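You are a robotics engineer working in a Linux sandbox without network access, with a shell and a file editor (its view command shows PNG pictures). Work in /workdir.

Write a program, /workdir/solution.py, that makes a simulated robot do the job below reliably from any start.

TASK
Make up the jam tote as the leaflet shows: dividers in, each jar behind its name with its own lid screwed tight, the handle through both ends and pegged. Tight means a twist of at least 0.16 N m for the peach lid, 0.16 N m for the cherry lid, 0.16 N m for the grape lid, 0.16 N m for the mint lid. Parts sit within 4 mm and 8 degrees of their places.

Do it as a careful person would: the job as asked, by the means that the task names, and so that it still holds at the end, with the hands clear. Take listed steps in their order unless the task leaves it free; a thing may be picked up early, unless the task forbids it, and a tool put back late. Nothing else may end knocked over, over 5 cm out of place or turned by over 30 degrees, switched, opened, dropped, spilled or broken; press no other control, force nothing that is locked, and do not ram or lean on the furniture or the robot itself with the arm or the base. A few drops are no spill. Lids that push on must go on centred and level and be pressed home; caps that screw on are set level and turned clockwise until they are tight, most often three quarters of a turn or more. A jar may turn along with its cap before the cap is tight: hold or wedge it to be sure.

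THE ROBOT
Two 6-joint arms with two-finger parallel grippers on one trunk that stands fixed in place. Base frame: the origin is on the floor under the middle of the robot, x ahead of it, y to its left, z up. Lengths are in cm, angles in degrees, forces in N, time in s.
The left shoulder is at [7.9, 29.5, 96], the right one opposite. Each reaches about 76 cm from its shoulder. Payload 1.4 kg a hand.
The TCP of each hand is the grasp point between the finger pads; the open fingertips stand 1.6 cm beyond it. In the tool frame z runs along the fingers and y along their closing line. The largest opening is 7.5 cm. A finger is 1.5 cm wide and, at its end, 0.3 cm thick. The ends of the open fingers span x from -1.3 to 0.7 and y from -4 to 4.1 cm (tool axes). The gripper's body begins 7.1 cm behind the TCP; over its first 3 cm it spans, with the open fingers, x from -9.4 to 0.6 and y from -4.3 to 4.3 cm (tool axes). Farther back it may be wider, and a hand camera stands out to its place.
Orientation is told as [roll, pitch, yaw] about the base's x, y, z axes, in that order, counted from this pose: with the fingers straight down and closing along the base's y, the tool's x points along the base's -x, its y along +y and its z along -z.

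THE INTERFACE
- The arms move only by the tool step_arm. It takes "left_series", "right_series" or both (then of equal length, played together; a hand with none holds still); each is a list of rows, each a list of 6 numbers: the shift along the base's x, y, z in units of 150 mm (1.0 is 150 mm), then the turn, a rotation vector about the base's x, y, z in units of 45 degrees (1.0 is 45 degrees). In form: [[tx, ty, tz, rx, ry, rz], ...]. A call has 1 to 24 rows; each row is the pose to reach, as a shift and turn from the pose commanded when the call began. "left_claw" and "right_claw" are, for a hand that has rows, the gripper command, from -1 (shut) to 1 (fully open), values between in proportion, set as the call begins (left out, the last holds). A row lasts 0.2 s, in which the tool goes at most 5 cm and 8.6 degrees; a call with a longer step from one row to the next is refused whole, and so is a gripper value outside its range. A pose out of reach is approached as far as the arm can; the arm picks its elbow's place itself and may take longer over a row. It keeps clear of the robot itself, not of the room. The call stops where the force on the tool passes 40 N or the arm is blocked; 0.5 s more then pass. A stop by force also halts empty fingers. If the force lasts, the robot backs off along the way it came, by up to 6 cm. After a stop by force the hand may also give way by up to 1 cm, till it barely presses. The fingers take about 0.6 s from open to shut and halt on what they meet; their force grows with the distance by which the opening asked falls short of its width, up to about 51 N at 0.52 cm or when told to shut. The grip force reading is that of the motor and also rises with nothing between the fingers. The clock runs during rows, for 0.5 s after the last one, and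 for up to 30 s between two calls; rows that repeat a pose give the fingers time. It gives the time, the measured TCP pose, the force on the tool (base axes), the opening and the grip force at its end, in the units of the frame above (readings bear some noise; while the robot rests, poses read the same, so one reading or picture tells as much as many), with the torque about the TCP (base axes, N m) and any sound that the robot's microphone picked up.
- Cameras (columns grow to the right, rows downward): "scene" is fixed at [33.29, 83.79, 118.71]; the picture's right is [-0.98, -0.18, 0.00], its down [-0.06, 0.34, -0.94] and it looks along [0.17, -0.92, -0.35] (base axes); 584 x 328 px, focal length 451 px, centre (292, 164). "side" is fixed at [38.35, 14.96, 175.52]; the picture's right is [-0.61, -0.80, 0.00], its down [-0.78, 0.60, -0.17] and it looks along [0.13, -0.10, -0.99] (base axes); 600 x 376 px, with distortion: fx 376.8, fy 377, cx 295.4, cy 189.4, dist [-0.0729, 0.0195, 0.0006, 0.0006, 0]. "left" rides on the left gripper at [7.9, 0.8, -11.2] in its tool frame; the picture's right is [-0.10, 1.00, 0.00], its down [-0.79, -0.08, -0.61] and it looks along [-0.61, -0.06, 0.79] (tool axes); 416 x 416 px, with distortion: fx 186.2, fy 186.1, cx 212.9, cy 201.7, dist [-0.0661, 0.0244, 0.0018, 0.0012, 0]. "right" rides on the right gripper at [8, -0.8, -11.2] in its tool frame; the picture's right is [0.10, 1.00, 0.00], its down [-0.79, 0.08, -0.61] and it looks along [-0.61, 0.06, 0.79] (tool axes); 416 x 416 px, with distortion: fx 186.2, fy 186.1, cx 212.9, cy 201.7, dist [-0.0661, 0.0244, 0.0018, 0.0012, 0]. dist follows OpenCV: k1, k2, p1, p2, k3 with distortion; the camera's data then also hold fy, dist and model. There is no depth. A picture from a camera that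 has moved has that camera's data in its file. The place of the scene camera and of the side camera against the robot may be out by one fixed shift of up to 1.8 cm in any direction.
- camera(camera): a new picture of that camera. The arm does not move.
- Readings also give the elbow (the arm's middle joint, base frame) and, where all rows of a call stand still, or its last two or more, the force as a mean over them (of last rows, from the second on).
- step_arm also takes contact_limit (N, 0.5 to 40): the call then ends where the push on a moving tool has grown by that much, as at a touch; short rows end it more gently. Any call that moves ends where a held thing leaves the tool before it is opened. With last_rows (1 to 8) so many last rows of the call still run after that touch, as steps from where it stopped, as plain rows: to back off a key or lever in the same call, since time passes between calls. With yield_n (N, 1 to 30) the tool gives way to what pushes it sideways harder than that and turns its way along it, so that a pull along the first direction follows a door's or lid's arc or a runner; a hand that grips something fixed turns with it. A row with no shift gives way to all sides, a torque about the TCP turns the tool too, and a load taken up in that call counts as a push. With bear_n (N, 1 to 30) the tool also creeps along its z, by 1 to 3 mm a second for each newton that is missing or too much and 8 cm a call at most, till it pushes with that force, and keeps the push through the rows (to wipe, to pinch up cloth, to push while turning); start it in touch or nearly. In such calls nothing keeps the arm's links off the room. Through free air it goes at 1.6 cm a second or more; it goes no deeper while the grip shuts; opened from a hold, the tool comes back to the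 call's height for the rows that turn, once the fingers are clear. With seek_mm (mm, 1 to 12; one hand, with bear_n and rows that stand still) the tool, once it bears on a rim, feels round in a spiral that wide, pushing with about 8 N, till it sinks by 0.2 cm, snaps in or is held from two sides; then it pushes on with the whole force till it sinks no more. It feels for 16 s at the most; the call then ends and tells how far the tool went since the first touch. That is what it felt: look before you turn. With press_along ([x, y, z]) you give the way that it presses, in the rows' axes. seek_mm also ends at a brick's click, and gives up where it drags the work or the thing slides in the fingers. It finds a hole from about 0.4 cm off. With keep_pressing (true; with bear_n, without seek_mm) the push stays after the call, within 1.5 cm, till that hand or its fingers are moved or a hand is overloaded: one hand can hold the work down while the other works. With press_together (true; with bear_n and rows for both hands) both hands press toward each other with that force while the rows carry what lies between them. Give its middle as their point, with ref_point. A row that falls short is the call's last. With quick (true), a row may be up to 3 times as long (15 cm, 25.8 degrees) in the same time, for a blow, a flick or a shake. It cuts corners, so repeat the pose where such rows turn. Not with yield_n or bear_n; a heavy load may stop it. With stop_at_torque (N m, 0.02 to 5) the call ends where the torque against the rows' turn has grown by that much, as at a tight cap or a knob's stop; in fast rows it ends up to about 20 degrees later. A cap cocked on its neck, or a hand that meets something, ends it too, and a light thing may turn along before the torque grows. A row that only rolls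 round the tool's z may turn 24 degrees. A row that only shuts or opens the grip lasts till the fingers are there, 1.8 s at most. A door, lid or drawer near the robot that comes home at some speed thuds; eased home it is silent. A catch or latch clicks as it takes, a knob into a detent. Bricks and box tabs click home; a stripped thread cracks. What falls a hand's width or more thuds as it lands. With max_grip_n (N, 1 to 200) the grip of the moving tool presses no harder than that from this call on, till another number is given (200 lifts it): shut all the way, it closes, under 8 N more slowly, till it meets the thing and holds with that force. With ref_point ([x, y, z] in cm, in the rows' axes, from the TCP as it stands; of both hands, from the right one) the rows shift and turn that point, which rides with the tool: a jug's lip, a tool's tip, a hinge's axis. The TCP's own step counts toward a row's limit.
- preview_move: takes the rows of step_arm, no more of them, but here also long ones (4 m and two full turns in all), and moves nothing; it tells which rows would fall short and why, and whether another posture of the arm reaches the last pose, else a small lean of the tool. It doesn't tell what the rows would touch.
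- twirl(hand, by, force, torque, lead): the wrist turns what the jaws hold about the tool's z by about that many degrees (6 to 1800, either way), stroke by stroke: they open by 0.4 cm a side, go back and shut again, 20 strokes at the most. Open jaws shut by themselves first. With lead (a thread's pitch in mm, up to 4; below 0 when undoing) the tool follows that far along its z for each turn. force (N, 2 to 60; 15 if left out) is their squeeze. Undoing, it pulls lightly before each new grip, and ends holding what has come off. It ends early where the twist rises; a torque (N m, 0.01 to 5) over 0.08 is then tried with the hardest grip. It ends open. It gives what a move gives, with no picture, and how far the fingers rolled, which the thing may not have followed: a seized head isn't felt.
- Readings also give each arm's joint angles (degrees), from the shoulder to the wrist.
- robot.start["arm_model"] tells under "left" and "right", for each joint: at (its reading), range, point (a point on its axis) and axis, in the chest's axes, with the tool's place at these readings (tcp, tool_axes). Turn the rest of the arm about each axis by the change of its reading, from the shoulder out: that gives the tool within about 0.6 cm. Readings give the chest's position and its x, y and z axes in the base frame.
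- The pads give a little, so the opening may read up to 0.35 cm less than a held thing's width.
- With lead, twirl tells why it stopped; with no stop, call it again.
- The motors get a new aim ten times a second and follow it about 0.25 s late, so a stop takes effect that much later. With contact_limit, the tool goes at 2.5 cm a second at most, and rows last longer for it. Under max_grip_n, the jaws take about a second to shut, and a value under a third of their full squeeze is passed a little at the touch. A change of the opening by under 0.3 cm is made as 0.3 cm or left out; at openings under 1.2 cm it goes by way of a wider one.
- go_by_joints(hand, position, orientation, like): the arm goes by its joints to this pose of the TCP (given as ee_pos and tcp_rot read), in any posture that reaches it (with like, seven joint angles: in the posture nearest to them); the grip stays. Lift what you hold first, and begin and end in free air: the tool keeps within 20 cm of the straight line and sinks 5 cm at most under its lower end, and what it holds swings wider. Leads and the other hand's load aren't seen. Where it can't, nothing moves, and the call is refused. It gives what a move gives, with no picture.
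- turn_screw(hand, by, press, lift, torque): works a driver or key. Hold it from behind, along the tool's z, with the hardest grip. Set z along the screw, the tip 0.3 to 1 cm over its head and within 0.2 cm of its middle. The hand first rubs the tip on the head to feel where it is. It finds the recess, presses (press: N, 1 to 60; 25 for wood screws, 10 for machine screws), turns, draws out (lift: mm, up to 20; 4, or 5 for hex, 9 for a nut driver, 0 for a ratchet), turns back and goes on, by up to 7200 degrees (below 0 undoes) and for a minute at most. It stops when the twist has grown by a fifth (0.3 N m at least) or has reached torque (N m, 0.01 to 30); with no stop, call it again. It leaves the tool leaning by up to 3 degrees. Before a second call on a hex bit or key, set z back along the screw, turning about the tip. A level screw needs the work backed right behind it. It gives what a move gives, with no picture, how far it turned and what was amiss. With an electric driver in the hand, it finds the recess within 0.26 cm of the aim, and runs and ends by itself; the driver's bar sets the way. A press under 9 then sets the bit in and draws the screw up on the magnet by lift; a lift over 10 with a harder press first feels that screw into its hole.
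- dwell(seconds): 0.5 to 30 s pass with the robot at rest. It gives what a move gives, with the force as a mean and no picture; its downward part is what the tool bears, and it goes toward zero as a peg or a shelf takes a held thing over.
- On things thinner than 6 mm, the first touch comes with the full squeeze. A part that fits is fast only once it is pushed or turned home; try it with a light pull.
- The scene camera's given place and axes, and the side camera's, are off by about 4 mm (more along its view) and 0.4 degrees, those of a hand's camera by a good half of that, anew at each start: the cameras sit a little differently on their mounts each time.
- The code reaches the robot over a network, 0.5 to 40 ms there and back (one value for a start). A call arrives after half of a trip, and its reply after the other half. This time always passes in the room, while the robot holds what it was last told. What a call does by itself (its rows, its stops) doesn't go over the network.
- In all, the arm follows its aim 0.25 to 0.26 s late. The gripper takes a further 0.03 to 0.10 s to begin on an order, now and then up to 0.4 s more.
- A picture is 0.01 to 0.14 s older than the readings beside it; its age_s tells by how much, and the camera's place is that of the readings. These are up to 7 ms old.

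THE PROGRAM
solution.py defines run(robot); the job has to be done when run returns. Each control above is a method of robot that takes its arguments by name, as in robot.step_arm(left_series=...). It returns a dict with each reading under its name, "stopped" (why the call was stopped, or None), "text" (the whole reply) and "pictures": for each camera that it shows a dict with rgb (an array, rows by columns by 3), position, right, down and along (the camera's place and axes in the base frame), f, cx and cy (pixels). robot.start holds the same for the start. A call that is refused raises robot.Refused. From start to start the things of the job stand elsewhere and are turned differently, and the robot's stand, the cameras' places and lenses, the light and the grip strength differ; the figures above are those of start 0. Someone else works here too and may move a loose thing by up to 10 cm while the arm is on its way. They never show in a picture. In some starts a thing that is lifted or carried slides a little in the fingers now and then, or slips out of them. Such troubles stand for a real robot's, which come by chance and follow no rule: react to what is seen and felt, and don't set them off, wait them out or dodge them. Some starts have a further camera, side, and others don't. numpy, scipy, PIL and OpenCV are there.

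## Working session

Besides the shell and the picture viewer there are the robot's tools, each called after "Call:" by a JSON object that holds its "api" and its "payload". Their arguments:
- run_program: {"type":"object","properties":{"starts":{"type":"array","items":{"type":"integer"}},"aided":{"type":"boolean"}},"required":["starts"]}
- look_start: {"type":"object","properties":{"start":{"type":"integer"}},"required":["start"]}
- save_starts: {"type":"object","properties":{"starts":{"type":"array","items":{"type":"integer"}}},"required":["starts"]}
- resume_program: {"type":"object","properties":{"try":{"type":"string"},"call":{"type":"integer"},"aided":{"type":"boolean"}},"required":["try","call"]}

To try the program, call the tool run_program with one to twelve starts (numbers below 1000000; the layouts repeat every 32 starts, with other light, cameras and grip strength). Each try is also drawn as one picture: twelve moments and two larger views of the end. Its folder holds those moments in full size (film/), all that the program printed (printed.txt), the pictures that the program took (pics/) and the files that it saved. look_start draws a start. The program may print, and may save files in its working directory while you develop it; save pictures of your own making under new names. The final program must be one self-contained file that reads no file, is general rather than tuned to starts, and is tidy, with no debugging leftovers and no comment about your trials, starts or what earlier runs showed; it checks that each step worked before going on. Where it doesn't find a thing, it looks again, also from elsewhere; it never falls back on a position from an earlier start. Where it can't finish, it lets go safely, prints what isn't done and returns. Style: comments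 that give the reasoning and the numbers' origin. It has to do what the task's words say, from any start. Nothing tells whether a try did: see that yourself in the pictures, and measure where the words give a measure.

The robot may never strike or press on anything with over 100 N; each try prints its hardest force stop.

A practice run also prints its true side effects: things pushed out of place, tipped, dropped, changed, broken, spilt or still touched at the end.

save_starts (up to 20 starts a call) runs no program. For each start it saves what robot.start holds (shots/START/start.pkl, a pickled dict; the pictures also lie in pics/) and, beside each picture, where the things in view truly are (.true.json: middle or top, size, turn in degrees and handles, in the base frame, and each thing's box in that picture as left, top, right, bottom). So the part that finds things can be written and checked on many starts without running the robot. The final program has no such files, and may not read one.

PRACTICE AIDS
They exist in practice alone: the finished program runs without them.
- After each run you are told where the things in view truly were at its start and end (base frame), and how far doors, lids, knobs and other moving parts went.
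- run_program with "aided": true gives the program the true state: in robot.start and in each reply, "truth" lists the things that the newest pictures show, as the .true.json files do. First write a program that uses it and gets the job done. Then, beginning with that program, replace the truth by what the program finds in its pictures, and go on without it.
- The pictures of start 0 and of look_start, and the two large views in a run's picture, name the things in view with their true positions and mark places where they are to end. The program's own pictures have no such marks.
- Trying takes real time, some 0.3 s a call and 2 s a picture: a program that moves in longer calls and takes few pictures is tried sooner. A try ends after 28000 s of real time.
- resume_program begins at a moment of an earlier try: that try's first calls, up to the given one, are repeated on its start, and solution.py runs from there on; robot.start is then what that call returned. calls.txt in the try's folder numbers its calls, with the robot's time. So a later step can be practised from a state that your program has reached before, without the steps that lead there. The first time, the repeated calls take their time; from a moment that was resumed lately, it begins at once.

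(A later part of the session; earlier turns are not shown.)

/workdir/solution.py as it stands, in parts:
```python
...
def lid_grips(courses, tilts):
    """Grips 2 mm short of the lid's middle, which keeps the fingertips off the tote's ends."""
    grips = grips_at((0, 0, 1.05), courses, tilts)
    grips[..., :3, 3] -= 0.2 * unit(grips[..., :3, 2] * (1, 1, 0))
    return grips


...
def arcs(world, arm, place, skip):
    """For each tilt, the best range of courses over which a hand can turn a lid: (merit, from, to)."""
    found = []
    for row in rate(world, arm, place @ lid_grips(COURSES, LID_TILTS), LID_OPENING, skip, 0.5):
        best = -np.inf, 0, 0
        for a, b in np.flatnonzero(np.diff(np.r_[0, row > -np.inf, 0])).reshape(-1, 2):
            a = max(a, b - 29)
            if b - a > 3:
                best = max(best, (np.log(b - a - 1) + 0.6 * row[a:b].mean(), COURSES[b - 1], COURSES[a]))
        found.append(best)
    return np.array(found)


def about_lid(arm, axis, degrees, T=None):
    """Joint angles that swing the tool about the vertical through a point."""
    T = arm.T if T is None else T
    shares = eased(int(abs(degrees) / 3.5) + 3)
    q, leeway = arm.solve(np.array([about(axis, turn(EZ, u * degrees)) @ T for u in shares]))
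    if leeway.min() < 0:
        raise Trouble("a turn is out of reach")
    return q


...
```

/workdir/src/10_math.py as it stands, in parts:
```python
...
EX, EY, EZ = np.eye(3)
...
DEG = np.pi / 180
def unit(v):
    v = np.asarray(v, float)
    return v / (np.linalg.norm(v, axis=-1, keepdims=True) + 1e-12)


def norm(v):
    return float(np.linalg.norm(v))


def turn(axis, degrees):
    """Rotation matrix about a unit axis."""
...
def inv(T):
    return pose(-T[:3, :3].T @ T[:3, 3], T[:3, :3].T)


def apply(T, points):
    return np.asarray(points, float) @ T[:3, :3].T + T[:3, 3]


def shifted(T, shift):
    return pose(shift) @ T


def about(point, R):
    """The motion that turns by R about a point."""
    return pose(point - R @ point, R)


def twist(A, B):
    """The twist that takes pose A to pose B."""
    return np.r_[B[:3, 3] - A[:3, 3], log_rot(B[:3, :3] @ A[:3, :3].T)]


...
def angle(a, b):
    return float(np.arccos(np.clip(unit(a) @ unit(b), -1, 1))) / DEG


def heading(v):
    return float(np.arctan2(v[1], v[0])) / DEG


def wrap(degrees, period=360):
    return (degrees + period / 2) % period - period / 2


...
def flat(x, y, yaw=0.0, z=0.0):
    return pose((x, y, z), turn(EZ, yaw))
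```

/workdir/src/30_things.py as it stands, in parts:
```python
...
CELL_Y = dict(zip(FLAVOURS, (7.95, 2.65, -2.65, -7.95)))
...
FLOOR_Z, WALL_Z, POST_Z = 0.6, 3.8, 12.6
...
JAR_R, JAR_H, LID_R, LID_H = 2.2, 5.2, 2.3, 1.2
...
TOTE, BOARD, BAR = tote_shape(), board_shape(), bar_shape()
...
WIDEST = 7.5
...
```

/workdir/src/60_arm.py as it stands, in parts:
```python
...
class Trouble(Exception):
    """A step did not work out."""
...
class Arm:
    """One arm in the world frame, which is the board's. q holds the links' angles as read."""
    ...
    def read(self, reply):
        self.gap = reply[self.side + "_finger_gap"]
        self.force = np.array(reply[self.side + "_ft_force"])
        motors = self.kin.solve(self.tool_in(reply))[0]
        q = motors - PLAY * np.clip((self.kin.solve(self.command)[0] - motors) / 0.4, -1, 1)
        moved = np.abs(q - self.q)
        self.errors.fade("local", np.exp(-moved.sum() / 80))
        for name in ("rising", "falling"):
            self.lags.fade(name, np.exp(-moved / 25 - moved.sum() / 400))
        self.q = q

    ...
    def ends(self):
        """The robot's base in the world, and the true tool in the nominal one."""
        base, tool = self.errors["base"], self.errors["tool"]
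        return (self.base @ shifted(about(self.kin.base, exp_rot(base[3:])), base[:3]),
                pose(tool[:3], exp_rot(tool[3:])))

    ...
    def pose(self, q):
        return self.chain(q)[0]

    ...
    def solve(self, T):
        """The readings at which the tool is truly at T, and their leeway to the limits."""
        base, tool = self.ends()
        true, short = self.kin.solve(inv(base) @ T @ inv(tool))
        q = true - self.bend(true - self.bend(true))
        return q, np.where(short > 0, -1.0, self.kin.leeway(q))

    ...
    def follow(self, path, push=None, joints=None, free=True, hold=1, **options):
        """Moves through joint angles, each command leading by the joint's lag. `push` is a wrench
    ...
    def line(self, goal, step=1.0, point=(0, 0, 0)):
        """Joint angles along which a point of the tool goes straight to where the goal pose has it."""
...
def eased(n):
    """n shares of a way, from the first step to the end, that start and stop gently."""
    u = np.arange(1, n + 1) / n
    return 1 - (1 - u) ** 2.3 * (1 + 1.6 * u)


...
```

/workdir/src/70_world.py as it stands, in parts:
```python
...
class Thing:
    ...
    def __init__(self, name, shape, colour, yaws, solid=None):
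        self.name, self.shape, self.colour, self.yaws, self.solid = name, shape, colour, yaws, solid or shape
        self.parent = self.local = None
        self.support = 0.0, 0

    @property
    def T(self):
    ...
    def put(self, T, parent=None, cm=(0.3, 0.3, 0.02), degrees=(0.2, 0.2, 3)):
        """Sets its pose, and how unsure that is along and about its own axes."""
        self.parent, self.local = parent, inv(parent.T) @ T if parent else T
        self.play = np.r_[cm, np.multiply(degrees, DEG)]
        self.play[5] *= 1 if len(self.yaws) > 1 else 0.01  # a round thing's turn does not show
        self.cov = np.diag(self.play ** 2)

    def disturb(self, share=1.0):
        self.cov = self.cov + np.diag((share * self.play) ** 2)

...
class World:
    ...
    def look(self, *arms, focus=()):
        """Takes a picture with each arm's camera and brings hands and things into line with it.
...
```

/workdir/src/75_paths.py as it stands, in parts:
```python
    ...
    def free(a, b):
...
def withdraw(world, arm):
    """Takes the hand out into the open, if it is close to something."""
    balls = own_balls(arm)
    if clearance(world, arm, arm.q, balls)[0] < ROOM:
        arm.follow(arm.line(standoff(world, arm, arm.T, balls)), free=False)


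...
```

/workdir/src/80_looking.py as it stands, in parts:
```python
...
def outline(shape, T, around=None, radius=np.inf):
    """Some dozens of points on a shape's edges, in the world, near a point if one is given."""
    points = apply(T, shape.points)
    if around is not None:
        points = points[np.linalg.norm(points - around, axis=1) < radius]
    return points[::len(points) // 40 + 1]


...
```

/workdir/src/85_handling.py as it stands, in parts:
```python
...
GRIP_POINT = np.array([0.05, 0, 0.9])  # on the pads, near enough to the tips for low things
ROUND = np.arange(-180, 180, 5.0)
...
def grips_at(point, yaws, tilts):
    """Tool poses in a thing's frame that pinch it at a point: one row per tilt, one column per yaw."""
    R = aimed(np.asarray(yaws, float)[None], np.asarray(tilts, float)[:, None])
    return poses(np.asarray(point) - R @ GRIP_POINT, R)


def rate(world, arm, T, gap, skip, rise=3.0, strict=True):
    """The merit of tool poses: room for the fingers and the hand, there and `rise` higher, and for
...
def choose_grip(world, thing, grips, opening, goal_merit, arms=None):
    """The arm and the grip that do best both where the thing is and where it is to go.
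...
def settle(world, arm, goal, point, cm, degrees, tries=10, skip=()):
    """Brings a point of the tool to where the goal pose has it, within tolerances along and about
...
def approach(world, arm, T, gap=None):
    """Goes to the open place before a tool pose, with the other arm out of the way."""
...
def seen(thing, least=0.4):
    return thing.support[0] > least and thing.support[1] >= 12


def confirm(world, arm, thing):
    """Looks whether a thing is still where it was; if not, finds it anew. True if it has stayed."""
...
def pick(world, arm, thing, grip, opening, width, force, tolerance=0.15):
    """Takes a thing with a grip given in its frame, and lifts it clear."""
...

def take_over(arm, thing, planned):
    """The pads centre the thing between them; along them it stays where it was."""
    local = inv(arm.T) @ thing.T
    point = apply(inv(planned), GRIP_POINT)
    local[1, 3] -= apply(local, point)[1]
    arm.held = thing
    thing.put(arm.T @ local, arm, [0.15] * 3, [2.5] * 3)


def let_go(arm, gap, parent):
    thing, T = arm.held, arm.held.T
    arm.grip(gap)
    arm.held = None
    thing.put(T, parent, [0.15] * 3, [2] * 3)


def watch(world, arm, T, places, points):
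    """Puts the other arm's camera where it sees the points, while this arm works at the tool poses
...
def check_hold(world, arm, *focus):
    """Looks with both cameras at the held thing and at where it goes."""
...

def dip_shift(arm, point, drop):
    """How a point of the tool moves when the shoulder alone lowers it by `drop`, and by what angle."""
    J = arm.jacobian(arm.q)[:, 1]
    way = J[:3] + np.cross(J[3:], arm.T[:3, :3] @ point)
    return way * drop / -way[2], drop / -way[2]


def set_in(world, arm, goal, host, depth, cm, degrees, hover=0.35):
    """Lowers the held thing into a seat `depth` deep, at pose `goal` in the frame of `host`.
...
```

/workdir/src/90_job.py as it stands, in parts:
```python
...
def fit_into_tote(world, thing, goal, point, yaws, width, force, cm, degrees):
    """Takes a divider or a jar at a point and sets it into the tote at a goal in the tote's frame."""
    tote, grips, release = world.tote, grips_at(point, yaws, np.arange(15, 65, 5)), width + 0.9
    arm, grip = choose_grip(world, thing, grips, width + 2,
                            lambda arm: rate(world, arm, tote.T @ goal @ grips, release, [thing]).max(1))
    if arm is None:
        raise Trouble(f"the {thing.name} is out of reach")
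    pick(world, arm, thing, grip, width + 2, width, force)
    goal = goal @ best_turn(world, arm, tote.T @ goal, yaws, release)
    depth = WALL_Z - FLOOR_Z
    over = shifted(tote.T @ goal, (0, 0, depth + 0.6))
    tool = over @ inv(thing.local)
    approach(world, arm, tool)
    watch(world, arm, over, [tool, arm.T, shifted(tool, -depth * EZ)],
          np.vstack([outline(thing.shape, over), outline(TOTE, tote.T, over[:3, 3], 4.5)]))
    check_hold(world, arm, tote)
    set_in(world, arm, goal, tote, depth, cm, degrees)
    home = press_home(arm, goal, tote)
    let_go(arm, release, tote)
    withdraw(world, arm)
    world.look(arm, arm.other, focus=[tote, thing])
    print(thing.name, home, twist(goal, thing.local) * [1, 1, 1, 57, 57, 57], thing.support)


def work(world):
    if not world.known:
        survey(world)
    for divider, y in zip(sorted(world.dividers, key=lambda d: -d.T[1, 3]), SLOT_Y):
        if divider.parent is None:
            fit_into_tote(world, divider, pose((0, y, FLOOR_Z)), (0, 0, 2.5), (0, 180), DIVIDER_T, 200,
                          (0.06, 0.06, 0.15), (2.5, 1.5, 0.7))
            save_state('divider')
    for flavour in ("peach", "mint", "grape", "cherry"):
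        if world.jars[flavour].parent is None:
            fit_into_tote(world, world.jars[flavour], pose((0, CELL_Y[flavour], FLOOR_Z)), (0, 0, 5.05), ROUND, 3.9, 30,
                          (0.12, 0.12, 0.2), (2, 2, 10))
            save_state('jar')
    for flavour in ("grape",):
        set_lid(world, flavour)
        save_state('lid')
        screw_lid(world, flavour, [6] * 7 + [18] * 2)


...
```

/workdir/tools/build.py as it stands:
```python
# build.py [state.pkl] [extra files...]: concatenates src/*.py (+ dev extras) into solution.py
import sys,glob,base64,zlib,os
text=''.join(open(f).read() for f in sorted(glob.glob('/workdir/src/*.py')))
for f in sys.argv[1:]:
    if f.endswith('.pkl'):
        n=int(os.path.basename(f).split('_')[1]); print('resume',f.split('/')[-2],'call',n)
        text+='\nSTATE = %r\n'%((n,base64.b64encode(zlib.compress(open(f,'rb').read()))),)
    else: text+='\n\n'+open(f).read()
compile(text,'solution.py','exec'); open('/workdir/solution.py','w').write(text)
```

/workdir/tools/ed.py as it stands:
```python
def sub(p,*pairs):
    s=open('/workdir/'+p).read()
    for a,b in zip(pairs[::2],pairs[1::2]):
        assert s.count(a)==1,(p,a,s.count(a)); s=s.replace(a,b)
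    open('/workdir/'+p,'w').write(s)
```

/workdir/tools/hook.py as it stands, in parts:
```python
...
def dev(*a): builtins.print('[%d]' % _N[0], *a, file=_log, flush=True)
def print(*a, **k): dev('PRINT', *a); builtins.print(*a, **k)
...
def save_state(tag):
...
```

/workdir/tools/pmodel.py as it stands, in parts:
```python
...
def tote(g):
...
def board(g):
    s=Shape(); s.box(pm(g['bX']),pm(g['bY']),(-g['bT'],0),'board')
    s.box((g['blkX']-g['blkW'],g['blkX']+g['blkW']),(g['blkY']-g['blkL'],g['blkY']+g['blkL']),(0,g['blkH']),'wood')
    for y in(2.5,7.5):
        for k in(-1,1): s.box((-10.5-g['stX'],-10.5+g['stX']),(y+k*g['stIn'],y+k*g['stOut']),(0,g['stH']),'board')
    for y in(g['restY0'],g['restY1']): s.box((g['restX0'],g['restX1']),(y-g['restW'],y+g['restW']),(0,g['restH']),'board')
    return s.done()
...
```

```bash
cd /workdir
cat > src/87_lids.py <<'EOF'


# ---------------------------------------------------------------- lids
# No hand can reach the tote with its fingers upright, and the posts and neighbours leave little
# room, so a lid is turned in strokes, the slanted hand swinging round it. Nothing can hold a jar in
# its cell; pressing it on the tote's floor does, with about 0.012 N m for each newton.

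LID_REST, LID_SEAT = 4.6, 4.3  # a lid's underside above the jar's foot: set on, and screwed home
LID_OPENING = 5.3
THREAD = 290  # degrees of strokes to the seat: 250 of thread, and the jar creeps along a little
TIGHT = 0.24  # N m as read: the 0.16 that is asked, plus 0.08 that joint friction may add
COURSES, LID_TILTS = np.arange(-180, 180, 2.5), np.arange(15, 65, 5)


def lid_grips(courses, tilts):
    """Grips 2 mm short of the lid's middle, which keeps the fingertips off the tote's ends."""
    grips = grips_at((0, 0, 1.05), courses, tilts)
    grips[..., :3, 3] -= 0.2 * unit(grips[..., :3, 2] * (1, 1, 0))
    return grips


def cell(flavour):
    """A jar's place in the tote; at the ends 0.5 mm off the middle, so that its lid clears the post."""
    return pose((0, np.clip(CELL_Y[flavour], -7.9, 7.9), FLOOR_Z))


def lid_place(world, flavour, height=LID_SEAT):
    """The lid's pose on its jar, square to the board."""
    return pose(apply(world.jars[flavour].T, height * EZ))


def course(T):
    return heading(np.cross(T[:3, 1], EZ))


def arcs(world, arm, flavour, tilts):
    """For each tilt, the best range of courses over which a hand can turn a lid: (merit, from, to)."""
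    found, skip = [], [world.lids[flavour], world.jars[flavour]]
    for row in rate(world, arm, lid_place(world, flavour) @ lid_grips(COURSES, tilts), LID_OPENING, skip, 0.4):
        best = -np.inf, 0, 0
        for a, b in np.flatnonzero(np.diff(np.r_[0, row > -np.inf, 0])).reshape(-1, 2):
            for low, high in itertools.combinations(range(a, b), 2):
                if 3 <= high - low <= 28:
                    best = max(best, (np.log(high - low) + 0.4 * row[low:high + 1].min(), COURSES[high], COURSES[low]))
        found.append(best)
    return np.array(found)


def swings(arm, T, axis, angles, drift=np.zeros(3)):
    """Poses and joint angles that swing the tool about the vertical through a point, which drifts."""
    T = np.array([shifted(about(axis, turn(EZ, a)) @ T, drift * a / angles[-1]) for a in angles])
    q, leeway = arm.solve(T)
    if leeway.min() < 0:
        raise Trouble("a turn is out of reach")
    return T, q


def stroke(world, arm, flavour, degrees, force):
    """Turns the gripped lid clockwise while bearing down on it, and steers its jar toward the middle
    of the cell. Gives the angle made and the twist (N m) that was felt at the end."""
    start, axis = arm.T, world.lids[flavour].T[:3, 3]
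    drift = (world.tote.T @ cell(flavour) - world.jars[flavour].T)[:3, 3] * (1, 1, 0)
    shares = np.r_[0, 0, np.linspace(0, 1, int(degrees / 4) + 2)]
    T, q = swings(arm, start, axis, -degrees * shares, drift)
    down = -force * np.minimum(np.arange(1, len(q) + 1) / 3.5, 1)[:, None] * EZ
    push = np.c_[down, np.cross(axis - T[:, :3, 3], down) / 100]
    felt = 0.0
    if arm.follow(q, push=push, hold=0):
        felt = arm.torque[2] + np.cross(T[-1, :3, 3] - axis, arm.force)[2] / 100
        arm.follow(q[[-1] * 3], push=np.outer((0.6, 0.2, 0), push[-1]), joints=np.zeros(6, bool))
    world.jars[flavour].disturb()
    world.lids[flavour].disturb()
    world.tote.disturb(0.3)
    return -twist(start, arm.T)[5] / DEG, felt


def check_lid(world, flavour, highest, *arms):
    """Looks whether a lid sits level and centred on its jar, and no higher than it should."""
    lid, jar = world.lids[flavour], world.jars[flavour]
    if not (world.look(*arms, focus=[jar, lid]) and seen(lid)):
        raise Trouble(f"the {lid.name} is not on its jar")
    x, y, z = lid.local[:3, 3]
    if np.hypot(x, y) > 0.3 or z > highest or angle(lid.T[:3, 2], EZ) > 5:
        raise Trouble(f"the {lid.name} sits askew")


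def set_lid(world, flavour):
    """Sets a lid on its jar and gives it a first stroke."""
    lid, jar = world.lids[flavour], world.jars[flavour]
    arm = take(world, lid, lid_grips(ROUND, LID_TILTS), 2 * LID_R, 200,
               lambda arm: arcs(world, arm, flavour, LID_TILTS)[:, 0])
    grip = inv(lid.local)
    merit, start, end = arcs(world, arm, flavour, [angle(grip[:3, 2], -EZ)])[0]
    if merit == -np.inf:
        raise Trouble(f"no room to turn the {lid.name}")
    goal = inv(jar.T) @ lid_place(world, flavour, LID_REST) @ flat(0, 0, start - course(grip))
    sweep = about(jar.T[:3, 3], turn(EZ, end - start)) @ jar.T @ goal @ grip
    bring(world, arm, goal, jar, JAR_H - LID_REST, [sweep])
    set_in(world, arm, goal, jar, JAR_H - LID_REST, (0.07, 0.07, 0.15), (1.2, 1.2, 4))
    lid.turned = stroke(world, arm, flavour, start - end, 6)[0]
    let_go(arm, LID_OPENING, jar)
    check_lid(world, flavour, LID_REST + 0.2, arm, arm.other)
    lid.put(jar.T @ pose((0, 0, lid.local[2, 3])), jar, (0.02, 0.02, 0.08), [0.3] * 3)


def straddle(world, arm, flavour, start, tilt):
    """Brings the open fingers round a lid that is on its jar."""
    lid, jar = world.lids[flavour], world.jars[flavour]
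    grip = lambda: pose(lid.T[:3, 3]) @ lid_grips([start], [tilt])[0, 0]
    back = wrap(start - course(arm.T))
    before = about(lid.T[:3, 3], turn(EZ, -back)) @ grip()
    if norm(twist(arm.T, before)[:3]) > 0.8 or abs(back) > 80:
        approach(world, arm, grip(), LID_OPENING)
        confirm(world, arm, world.tote)
        arm.follow(arm.line(grip(), 0.8), hold=2)
    elif abs(back) > 2:
        arm.follow(swings(arm, before, lid.T[:3, 3], back * eased(int(abs(back) / 4) + 3))[1], hold=2)
    check_lid(world, flavour, LID_REST + 0.2, arm)
    settle(world, arm, grip(), GRIP_POINT, (0.18, 0.18, 0.15), (2.5, 2.5, 4), 3)
    arm.grip(0)
    if abs(arm.gap - 2 * LID_R) > 0.45:
        arm.grip(LID_OPENING)
        raise Trouble(f"the fingers missed the {lid.name}")


def best_arc(world, flavour):
    """The arm and the tilt that turn a lid best; an arm that is there already is preferred."""
    at = world.lids[flavour].T[:3, 3]
    merit = np.array([arcs(world, arm, flavour, LID_TILTS)[:, 0] + 0.3 * (norm(arm.T[:3, 3] - at) < 3)
                      * (np.abs(LID_TILTS - angle(arm.T[:3, 2], -EZ)) < 2.5) for arm in world.arms])
    if merit.max() == -np.inf:
        raise Trouble(f"no room to turn the {flavour} lid")
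    which, row = np.unravel_index(merit.argmax(), merit.shape)
    return world.arms[which], LID_TILTS[row]


def screw_lid(world, flavour):
    """Runs a lid down its thread under a light press, then tightens it under a hard one."""
    lid = world.lids[flavour]
    arm, tilt = best_arc(world, flavour)
    _, start, end = arcs(world, arm, flavour, [tilt])[0]
    force, firm = 26, 0
    while firm < 2:
        if lid.turned > 3 * THREAD:
            raise Trouble(f"the {lid.name} does not get tight")
        straddle(world, arm, flavour, start, tilt)
        # A hard stroke is kept short, or the arm reports that it is blocked.
        hard = lid.turned > THREAD
        made, felt = stroke(world, arm, flavour, min(start - end, 32 if hard else 70), force if hard else 9)
        dev('stroke', flavour, arm.side, tilt, start, end, 'made %.0f total %.0f felt %.2f' % (made, lid.turned + made, felt), force, 'lid z %.2f' % lid.local[2, 3], twist(cell(flavour), world.jars[flavour].local)[:2]); rel(world, flavour)
        arm.grip(LID_OPENING)
        lid.turned += max(made, 5)
        if hard:
            firm += felt > TIGHT
            force = min(force + 2 * (0 < felt < TIGHT + 0.03), 32)
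    check_lid(world, flavour, LID_SEAT + 0.15, arm)
    lid.tight = True
    withdraw(world, arm)
EOF
cat > tmp/e1.py <<'EOF'
exec(open('/workdir/tools/ed.py').read())
sub('src/60_arm.py','''        self.force = np.array(reply[self.side + "_ft_force"])
''','''        self.force, self.torque = (np.array(reply[self.side + name]) for name in ("_ft_force", "_wrist_torque"))
''')
sub('src/70_world.py','''        self.support = 0.0, 0
''','''        self.support = 0.0, 0
        self.turned, self.tight = 0.0, False  # of a lid
''')
sub('src/85_handling.py','''def take_over(arm, thing, planned):''','''def take(world, thing, grips, width, force, goal_merit):
    """Gets a thing into a hand, unless it is in one already, and gives that arm."""
    if thing.parent in world.arms:
        return thing.parent
    opening = min(width + 1.8, WIDEST)
    arm, grip = choose_grip(world, thing, grips, opening, goal_merit)
    if arm is None:
        raise Trouble(f"the {thing.name} is out of reach")
    pick(world, arm, thing, grip, opening, width, force)
    return arm


def take_over(arm, thing, planned):''',
'''def dip_shift(''','''def bring(world, arm, goal, host, depth, places=()):
    """Carries the held thing to above its seat in a host, and has both cameras look at it.
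    `places` are further tool poses that the other arm has to leave free."""
    thing = arm.held
    over = shifted(host.T @ goal, (0, 0, depth + 0.6))
    tool = over @ inv(thing.local)
    approach(world, arm, tool)
    watch(world, arm, over, [tool, arm.T, shifted(tool, -depth * EZ), *places],
          np.vstack([outline(thing.shape, over), outline(host.shape, host.T, over[:3, 3], 4.5)]))
    check_hold(world, arm, *dict.fromkeys([world.tote, host]))


def dip_shift(''')
sub('src/90_job.py','''    arm, grip = choose_grip(world, thing, grips, width + 2,
                            lambda arm: rate(world, arm, tote.T @ goal @ grips, release, [thing]).max(1))
    if arm is None:
        raise Trouble(f"the {thing.name} is out of reach")
    pick(world, arm, thing, grip, width + 2, width, force)
''','''    arm = take(world, thing, grips, width, force, lambda arm: rate(world, arm, tote.T @ goal @ grips, release, [thing]).max(1))
''','''    over = shifted(tote.T @ goal, (0, 0, depth + 0.6))
    tool = over @ inv(thing.local)
    approach(world, arm, tool)
    watch(world, arm, over, [tool, arm.T, shifted(tool, -depth * EZ)],
          np.vstack([outline(thing.shape, over), outline(TOTE, tote.T, over[:3, 3], 4.5)]))
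    check_hold(world, arm, tote)
''','''    bring(world, arm, goal, tote, depth)
''','''    for flavour in ("grape",):
        set_lid(world, flavour)
        save_state('lid')
        screw_lid(world, flavour, [6] * 7 + [18] * 2)
''','''    for jar in world.jars.values():
        jar.put(world.tote.T @ pose(np.r_[jar.local[:2, 3], FLOOR_Z]), world.tote, (0.15, 0.15, 0.02), [0.3] * 3)
    for flavour in ("peach", "mint", "grape", "cherry"):
        if world.lids[flavour].parent is None:
            set_lid(world, flavour)
            save_state('lid')
        if not getattr(world.lids[flavour], 'tight', False):
            screw_lid(world, flavour)
            save_state('tight')
''')
EOF
python3 tmp/e1.py
cat >> tools/hook.py <<'EOF'
def rel(world, f):
    t = {t['name']: t for t in world.robot.truth or []}
    j, l = t.get(f + ' jam jar'), t.get(f + ' lid')
    if j and l: dev('REL', wrap(l['yaw'] - j['yaw']), j['yaw'], j['centre'], l['centre'], l['tilt'], *[(x['centre'], x['yaw']) for n, x in t.items() if 'tote' in n and 'leaf' not in n])
EOF
python3 tools/build.py runs/015_start0/state_0238_jar.pkl tools/hook.py
```

```text
resume 015_start0 call 238
```

Call:
{"api": "resume_program", "payload": {"try": "015_start0", "call": 238, "aided": true}}

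```text
start 0: the program ran to its end; ended at 500 s after 53 calls; force stops 0; side effects: w jam peach lid is still touched; picture: runs/021_start0/film.png
truly, at the start (base frame, cm): divider middle [45.5, 13.5, 76.4], turned -90.0 degrees; divider middle [45.5, 8.5, 76.4], turned -90.0 degrees; peach jam jar middle [61.0, 28.5, 77.4], turned -90.0 degrees; cherry jam jar middle [45.0, 28.5, 77.4], turned -90.0 degrees; grape jam jar middle [53.0, 23.0, 77.4], turned -90.0 degrees; mint jam jar middle [67.5, 22.5, 77.4], turned -90.0 degrees; handle bar middle [67.5, 2.0, 76.6], turned -90.0 degrees; handle peg middle [45.5, 2.2, 76.6], turned -90.0 degrees; handle peg middle [45.5, -2.2, 76.6], turned -90.0 degrees; peach lid middle [53.0, -11.0, 75.4], turned -90.0 degrees; cherry lid middle [61.0, -16.5, 75.4], turned -90.0 degrees; grape lid middle [46.4, -9.5, 75.4], turned -173.0 degrees; mint lid middle [45.5, -16.8, 75.4], turned -90.0 degrees; wooden tote middle [56.0, 6.0, 81.1], turned -90.0 degrees; prep board middle [56.0, 6.0, 75.4], turned -90.0 degrees; orange t-shirt middle [61.1, 49.3, 77.2], its own corners (two of the hem, then the upper outer ends) [[61.6, 41.4, 74.1], [60.7, 48.6, 74.1], [70.9, 54.2, 74.1], [53.4, 43.8, 74.1]], the middle of its top edge [63.3, 57.7, 74.5], 21% lying open
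truly, at the end (base frame, cm): divider middle [55.1, 11.3, 77.0], turned -88.0 degrees; peach jam jar middle [54.9, 13.8, 78.0], turned -61.0 degrees; cherry jam jar middle [55.0, 8.7, 78.0], turned -139.0 degrees; grape jam jar middle [55.3, 3.5, 78.0], turned -121.0 degrees; mint jam jar middle [55.4, -1.8, 78.0], turned -131.0 degrees; handle bar middle [67.5, 2.0, 76.6], turned -90.0 degrees; handle peg middle [45.5, 2.2, 76.6], turned -90.0 degrees; handle peg middle [45.5, -2.2, 76.6], turned -90.0 degrees; peach lid middle [55.0, 13.8, 80.7], turned -34.0 degrees; cherry lid middle [61.0, -16.5, 75.4], turned -90.0 degrees; grape lid middle [46.4, -9.5, 75.4], turned -173.0 degrees; mint lid middle [45.5, -16.8, 75.4], turned -90.0 degrees; wooden tote middle [55.3, 6.0, 81.1], turned -88.0 degrees; prep board middle [56.0, 6.0, 75.4], turned -90.0 degrees; orange t-shirt middle [61.1, 49.3, 77.2], its own corners (two of the hem, then the upper outer ends) [[61.6, 41.4, 74.1], [60.7, 48.6, 74.1], [70.9, 54.2, 74.1], [53.4, 43.8, 74.1]], the middle of its top edge [63.3, 57.7, 74.5], 21% lying open; jam tote leaflet middle [87.5, 0.1, 87.3], turned -99.0 degrees
e(world, arm, flavour, start - end, 6)[0]
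                 ~~~~~~^^^^^^^^^^^^^^^^^^^^^^^^^^^^^^^^^^^^^
  File "solution.py", line 1747, in stroke
    T, q = swings(arm, start, axis, -degrees * shares, drift)
           ~~~~~~^^^^^^^^^^^^^^^^^^^^^^^^^^^^^^^^^^^^^^^^^^^^
  File "solution.py", line 1737, in swings
    raise Trouble("a turn is out of reach")
<run_path>.Trouble: a turn is out of reach
```

```bash
cd /workdir; grep -v '^\[[0-9]*\] look' runs/021_start0/dev.txt | grep -v settle | cut -c1-200 | head -130
```

```text
[240] travel calls 1 0.0s right at [ -5.28 -17.4    5.24] course 10 tilt 45 q [ 25. -58. 103.  -2.   8.  15.] err [-0.08 -0.12 -0.02]
[247] pick calls 9 1.0s right peach lid gap 4.39
[248] travel calls 1 0.1s left at [-26.11  25.5   26.2 ] course -8 tilt 15 q [   4. -100.   92.   84.    6.   15.] err [-0.14 -0.04 -0.26]
[249] travel calls 1 1.2s right at [-1.85  4.53 11.56] course 67 tilt 45 q [ 36. -33.  39.  39. -24. -20.] err [-0.05  0.05 -0.04]
[251] travel calls 2 0.1s left at [-4.97 17.35  7.7 ] course 68 tilt 15 q [  0. -51.  76.  52.  10. -65.] err [ 0.23 -0.05  0.16]
[291] set_in calls 38 3.3s 
[291] Traceback (most recent call last):
  File "solution.py", line 1972, in run
    _N[0] = STATE[0]; r = _Robot(robot); w = load_state(zlib.decompress(base64.b64decode(STATE[1])), r); work(w)
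                                                                                                         ~~~~^^^
  File "solution.py", line 1879, in work
    set_lid(world, flavour)
    ~~~~~~~^^^^^^^^^^^^^^^^
  File "solution.py", line 1783, in set_lid
    lid.turned = stroke(world, arm, flavour, start - end, 6)[0]
                 ~~~~~~^^^^^^^^^^^^^^^^^^^^^^^^^^^^^^^^^^^^^
  File "solution.py", line 1747, in stroke
    T, q = swings(arm, start, axis, -degrees * shares, drift)
           ~~~~~~^^^^^^^^^^^^^^^^^^^^^^^^^^^^^^^^^^^^^^^^^^^^
  File "solution.py", line 1737, in swings
    raise Trouble("a turn is out of reach")
<run_path>.Trouble: a turn is out of reach

[291] STATE end
```

```bash
cd /workdir && awk -F'[][]' '$2>=249' runs/021_start0/dev.txt | cut -c1-300 | head -32; python3 -c "
import cv2,numpy as np,glob
f=sorted(glob.glob('runs/021_start0/look*.jpg'))
print(f)
cv2.imwrite('tmp/a.png',np.vstack([cv2.imread(x) for x in (f[3],f[-1])]))"
```

```text
[249] travel calls 1 1.2s right at [-1.85  4.53 11.56] course 67 tilt 45 q [ 36. -33.  39.  39. -24. -20.] err [-0.05  0.05 -0.04]
[251] travel calls 2 0.1s left at [-4.97 17.35  7.7 ] course 68 tilt 15 q [  0. -51.  76.  52.  10. -65.] err [ 0.23 -0.05  0.16]
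[253] look True 0.8s r 0.77/1131 [-0.2  -0.06 -0.11] l 0.76/931 [-0.1   0.04  0.03] | tote 0.72/851 [-0.02  0.02  0.    0.   -0.    0.05] | peach jar 0.68/99 [ 0.01  0.    0.   -0.03  0.01  0.05] | peach lid 0.76/109 [-0.15  0.01 -0.14 -0.82  0.08  0.07]
[256] look True 0.8s r 0.71/1151 [-0.18 -0.13 -0.08] l 0.76/756 [0.   0.02 0.  ] | peach jar 0.37/74 [-0.    0.03 -0.    0.01  0.05  0.04] | peach lid 0.81/99 [-0.2  -0.16 -0.06  0.17  0.38  0.04]
[266] settle calls 10 0.3s (False, array([ 0.1 , -0.09,  0.94, -0.03, -0.2 , -0.31]))
[268] look True 0.7s r 0.62/1121 [ 0.12 -0.11 -0.01] l 0.56/700 [-0.    0.03 -0.03] | peach jar 0.40/28 [-0.19 -0.05  0.    0.03  0.03  0.67] | peach lid 0.61/87 [-0.06 -0.13 -0.04  0.31 -1.54 -0.14]
[278] settle calls 10 0.4s (False, array([ 0.39,  0.12,  0.79,  1.02, -0.99,  3.79]))
[280] look True 0.7s r 0.66/1183 [ 0.09 -0.19 -0.12] l 0.61/737 [-0.01  0.03 -0.01] | peach jar 0.35/22 [-0.32  0.01 -0.   -0.    0.01  1.48] | peach lid 0.52/106 [-0.   -0.2  -0.09 -0.01 -0.73 -0.11]
[290] settle calls 10 0.4s (False, array([-0.1 ,  0.22,  0.85,  1.31,  0.26,  3.37]))
[291] set_in calls 38 3.3s 
[291] Traceback (most recent call last):
[291] STATE end
['runs/021_start0/look0241.jpg', 'runs/021_start0/look0243.jpg', 'runs/021_start0/look0253.jpg', 'runs/021_start0/look0256.jpg', 'runs/021_start0/look0268.jpg', 'runs/021_start0/look0280.jpg']
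```

View /workdir/tmp/a.png

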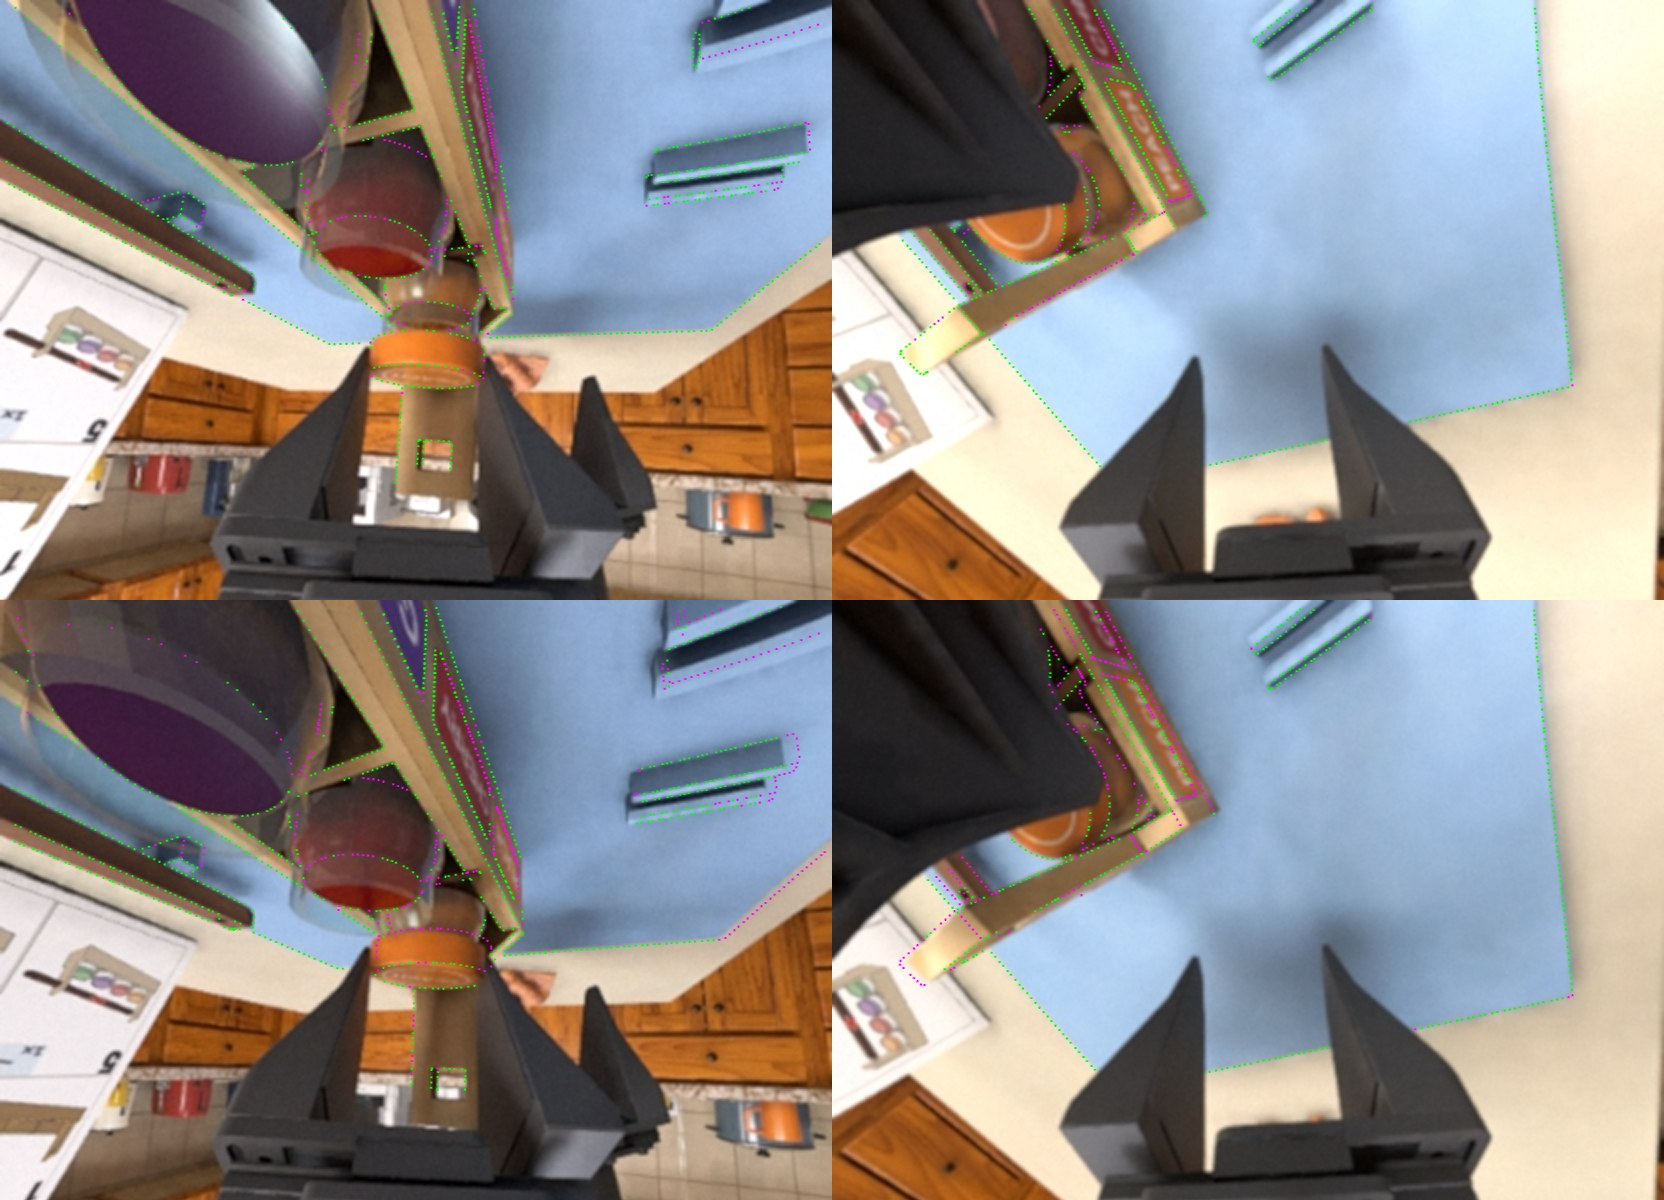

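```bash
cd /workdir && cat >> tools/hook.py <<'EOF'
_log2 = open('moves.txt', 'w'); _follow = Arm.follow
def _follow2(self, path, push=None, joints=None, **k):
    q0 = self.q.copy(); T0 = self.T; r = _follow(self, path, push=push, joints=joints, **k); goal = np.array(path)[-1]
    builtins.print('[%d]' % _N[0], self.side[0], 'q', self.q.round(1), 'asked', goal - q0, 'first', np.array(path)[0] - q0, 'miss', self.q - goal, 'j', ''.join(map(str, joints * 1)) if joints is not None else '-', 'xyz miss', twist(self.pose(goal), self.T)[:3], 'F', self.force, file=_log2, flush=True)
    return r
Arm.follow = _follow2
EOF
python3 tools/build.py runs/015_start0/state_0238_jar.pkl tools/hook.py
```

```text
resume 015_start0 call 238
```

Call:
{"api": "resume_program", "payload": {"try": "015_start0", "call": 238, "aided": true}}

```text
start 0: the program ran to its end; ended at 498 s after 53 calls; force stops 0; side effects: w jam peach lid is still touched; picture: runs/022_start0/film.png
truly, at the start (base frame, cm): divider middle [45.5, 13.5, 76.4], turned -90.0 degrees; divider middle [45.5, 8.5, 76.4], turned -90.0 degrees; peach jam jar middle [61.0, 28.5, 77.4], turned -90.0 degrees; cherry jam jar middle [45.0, 28.5, 77.4], turned -90.0 degrees; grape jam jar middle [53.0, 23.0, 77.4], turned -90.0 degrees; mint jam jar middle [67.5, 22.5, 77.4], turned -90.0 degrees; handle bar middle [67.5, 2.0, 76.6], turned -90.0 degrees; handle peg middle [45.5, 2.2, 76.6], turned -90.0 degrees; handle peg middle [45.5, -2.2, 76.6], turned -90.0 degrees; peach lid middle [53.0, -11.0, 75.4], turned -90.0 degrees; cherry lid middle [61.0, -16.5, 75.4], turned -90.0 degrees; grape lid middle [46.4, -9.5, 75.4], turned -173.0 degrees; mint lid middle [45.5, -16.8, 75.4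], turned -90.0 degrees; wooden tote middle [56.0, 6.0, 81.1], turned -90.0 degrees; prep board middle [56.0, 6.0, 75.4], turned -90.0 degrees; orange t-shirt middle [61.1, 49.3, 77.2], its own corners (two of the hem, then the upper outer ends) [[61.6, 41.4, 74.1], [60.7, 48.6, 74.1], [70.9, 54.2, 74.1], [53.4, 43.8, 74.1]], the middle of its top edge [63.3, 57.7, 74.5], 21% lying open
truly, at the end (base frame, cm): divider middle [55.4, 11.3, 77.0], turned -89.0 degrees; divider middle [55.7, 0.8, 77.0], turned -89.0 degrees; peach jam jar middle [55.6, 14.2, 78.0], turned -61.0 degrees; cherry jam jar middle [55.2, 8.8, 78.0], turned -139.0 degrees; grape jam jar middle [55.5, 3.6, 78.0], turned -122.0 degrees; mint jam jar middle [55.5, -1.8, 78.0], turned -132.0 degrees; handle bar middle [67.5, 2.0, 76.6], turned -90.0 degrees; handle peg middle [45.5, 2.2, 76.6], turned -90.0 degrees; handle peg middle [45.5, -2.2, 76.6], turned -90.0 degrees; peach lid middle [55.6, 14.2, 80.6], turned -34.0 degrees; cherry lid middle [61.0, -16.5, 75.4], turned -90.0 degrees; grape lid middle [46.4, -9.5, 75.4], turned -173.0 degrees; mint lid middle [45.5, -16.8, 75.4], turned -90.0 degrees; wooden tote middle [55.5, 6.1, 81.1], turned -89.0 degrees; prep board middle [56.0, 6.0, 75.4], turned -90.0 degrees; orange t-shirt middle [61.1, 49.3, 77.2], its own corners (two of the hem, then the upper outer ends) [[61.6, 41.4, 74.1], [60.7, 48.6, 74.1], [70.9, 54.2, 74.1], [53.4, 43.8, 74.1]], the middle of its top edge [63.3, 57.7, 74.5], 21% lying open
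e(world, arm, flavour, start - end, 6)[0]
                 ~~~~~~^^^^^^^^^^^^^^^^^^^^^^^^^^^^^^^^^^^^^
  File "solution.py", line 1747, in stroke
    T, q = swings(arm, start, axis, -degrees * shares, drift)
           ~~~~~~^^^^^^^^^^^^^^^^^^^^^^^^^^^^^^^^^^^^^^^^^^^^
  File "solution.py", line 1737, in swings
    raise Trouble("a turn is out of reach")
<run_path>.Trouble: a turn is out of reach
```

```bash
cd /workdir; awk -F'[][]' '$2>=254 && $2<=272' runs/022_start0/moves.txt | cut -c1-260; grep settle runs/022_start0/dev.txt | head -5
```

```text
[254] r q [ 37.  -21.1  24.2  41.9 -23.6 -18. ] asked [  1.29  11.87 -15.22   2.39   0.48   1.8 ] first [ 0.19  1.42 -1.62  0.06  0.07  0.26] miss [-0.14 -0.22  0.26 -0.08  0.1  -0.04] j - xyz miss [ 0.11 -0.15  0.08] F [-4.3 -3.5  0.9]
[257] r q [ 37.1 -19.7  22.6  42.  -24.1 -18.4] asked [ 0.    1.6  -2.07  0.   -0.66 -0.44] first [ 0.    0.    0.    0.    1.34 -2.44] miss [ 0.07 -0.19  0.5   0.11  0.16 -0.03] j 011011 xyz miss [-0.16 -0.09 -0.16] F [-4.6 -1.6  0.1]
[258] r q [ 37.1 -18.6  20.1  42.8 -24.3 -18.8] asked [ 0.    0.    0.   -0.52  0.   -0.21] first [ 0.    0.    0.    0.48  0.   -1.21] miss [ 0.02  1.14 -2.54  1.33 -0.15 -0.15] j 000101 xyz miss [0.14 0.18 0.14] F [-1.7 -1.6  1.3]
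[259] r q [ 37.1 -18.6  20.9  41.6 -23.7 -18.5] asked [0.   0.   0.   0.59 0.29 0.31] first [ 0.    0.    0.   -1.41  2.29 -1.69] miss [ 0.05 -0.04  0.84 -1.77  0.24 -0.03] j 000111 xyz miss [ 0.27  0.19 -0.14] F [2.9 1.2 2.6]
[260] r q [ 37.1 -19.   19.2  44.  -24.  -18.4] asked [ 0.    0.   -0.96  1.97  0.    0.15] first [ 0.    0.   -2.36  3.97  0.   -1.85] miss [-0.01 -0.38 -0.81  0.42 -0.23 -0.03] j 001101 xyz miss [0.13 0.19 0.86] F [ 0.2 -0.2  1.5]
[261] r q [ 37.1 -18.3  20.5  42.2 -24.3 -19.3] asked [ 0.    0.    1.65 -0.97  0.   -0.62] first [ 0.    0.    0.    1.03  0.   -2.62] miss [-0.02  0.64 -0.34 -0.77 -0.37 -0.3 ] j 001101 xyz miss [ 0.16  0.2  -0.28] F [2.8 0.1 3.8]
[262] r q [ 37.1 -18.9  20.4  43.9 -23.6 -18.5] asked [ 0.    0.   -1.05  1.76  0.46  0.74] first [ 0.    0.   -2.45  3.76  2.46 -1.26] miss [ 0.03 -0.57  0.96 -0.16  0.24  0.14] j 001111 xyz miss [-0.12 -0.12  0.02] F [-2.7 -2.3  0.4]
[263] r q [ 37.2 -18.   19.8  42.7 -24.1 -18.4] asked [ 0.    0.    0.29 -0.78  0.    0.34] first [ 0.    0.   -1.11  1.22  0.   -1.66] miss [ 0.04  0.88 -0.85 -0.39 -0.45 -0.3 ] j 001101 xyz miss [ 0.1   0.26 -0.3 ] F [ 2.2 -0.2  5.8]
[264] r q [ 37.3 -18.2  19.9  43.5 -23.5 -18. ] asked [ 0.   -0.51  0.    1.07  0.51  0.  ] first [ 0.   -1.71  0.    3.07  2.51  0.  ] miss [ 0.08  0.36  0.09 -0.3   0.13  0.45] j 010110 xyz miss [-0.06  0.04 -0.4 ] F [-1.7 -1.   3.2]
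[265] r q [ 37.2 -17.4  18.6  43.3 -23.8 -18.9] asked [ 0.    0.   -0.94  0.99  0.   -0.89] first [ 0.    0.   -2.34  2.99  0.   -2.89] miss [-0.02  0.75 -0.44 -1.12 -0.4  -0.07] j 001101 xyz miss [ 0.24  0.29 -0.27] F [ 2.8 -0.1  3.4]
[266] r q [ 37.5 -17.5  19.   44.5 -22.4 -18.6] asked [ 0.   -0.55  0.    1.4   0.49  0.57] first [ 0.   -1.75  0.    3.4   2.49 -1.43] miss [ 0.22  0.51  0.45 -0.27  0.96 -0.23] j 010111 xyz miss [-0.08 -0.14 -0.85] F [-0.7 -1.   0.6]
[269] r q [ 37.3 -16.2  16.8  45.  -22.7 -18. ] asked [ 0.    0.   -1.43  0.64 -0.62  0.  ] first [ 0.    0.   -2.83  2.64  1.38  0.  ] miss [-0.12  1.24 -0.76 -0.11  0.33  0.57] j 001110 xyz miss [ 0.15 -0.14 -0.85] F [2.7 1.7 3.8]
[270] r q [ 37.4 -15.9  15.7  46.  -23.  -19.8] asked [ 0.    0.   -1.86  1.98 -0.97 -1.45] first [ 0.    0.   -3.26  3.98  1.03  0.55] miss [ 0.01  0.34  0.79 -0.93  0.64 -0.37] j 001111 xyz miss [ 0.14 -0.15 -0.73] F [3.4 1.  3.1]
[271] r q [ 37.4 -16.1  14.   47.8 -22.7 -19.6] asked [ 0.    0.   -1.54  1.45 -0.6   0.32] first [ 0.    0.   -2.94  3.45  1.4   2.32] miss [ 0.04 -0.24 -0.18  0.31  0.92 -0.07] j 001111 xyz miss [ 0.17 -0.14  0.25] F [ 2.   1.2 -0.1]
[272] r q [ 37.4 -16.   16.   46.  -22.8 -20. ] asked [ 0.    0.    0.67 -0.62 -0.79  0.  ] first [ 0.    0.   -0.73  1.38  1.21  0.  ] miss [ 0.02  0.12  1.31 -1.21  0.68 -0.4 ] j 001110 xyz miss [ 0.11 -0.17 -0.77] F [-0.5 -0.5 -1.4]
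[245] settle calls 2 0.0s (True, array([ 0.04, -0.04,  0.  , -0.21, -0.36, -0.16]))
[266] settle calls 10 0.4s (False, array([ 0.07,  0.16,  0.85,  1.45, -0.09,  0.15]))
[278] settle calls 10 0.4s (False, array([-0.09,  0.01,  0.75, -0.48,  0.1 , -0.4 ]))
[290] settle calls 10 0.3s (False, array([ 0.26,  0.25,  0.95,  0.88, -0.93,  1.23]))
```

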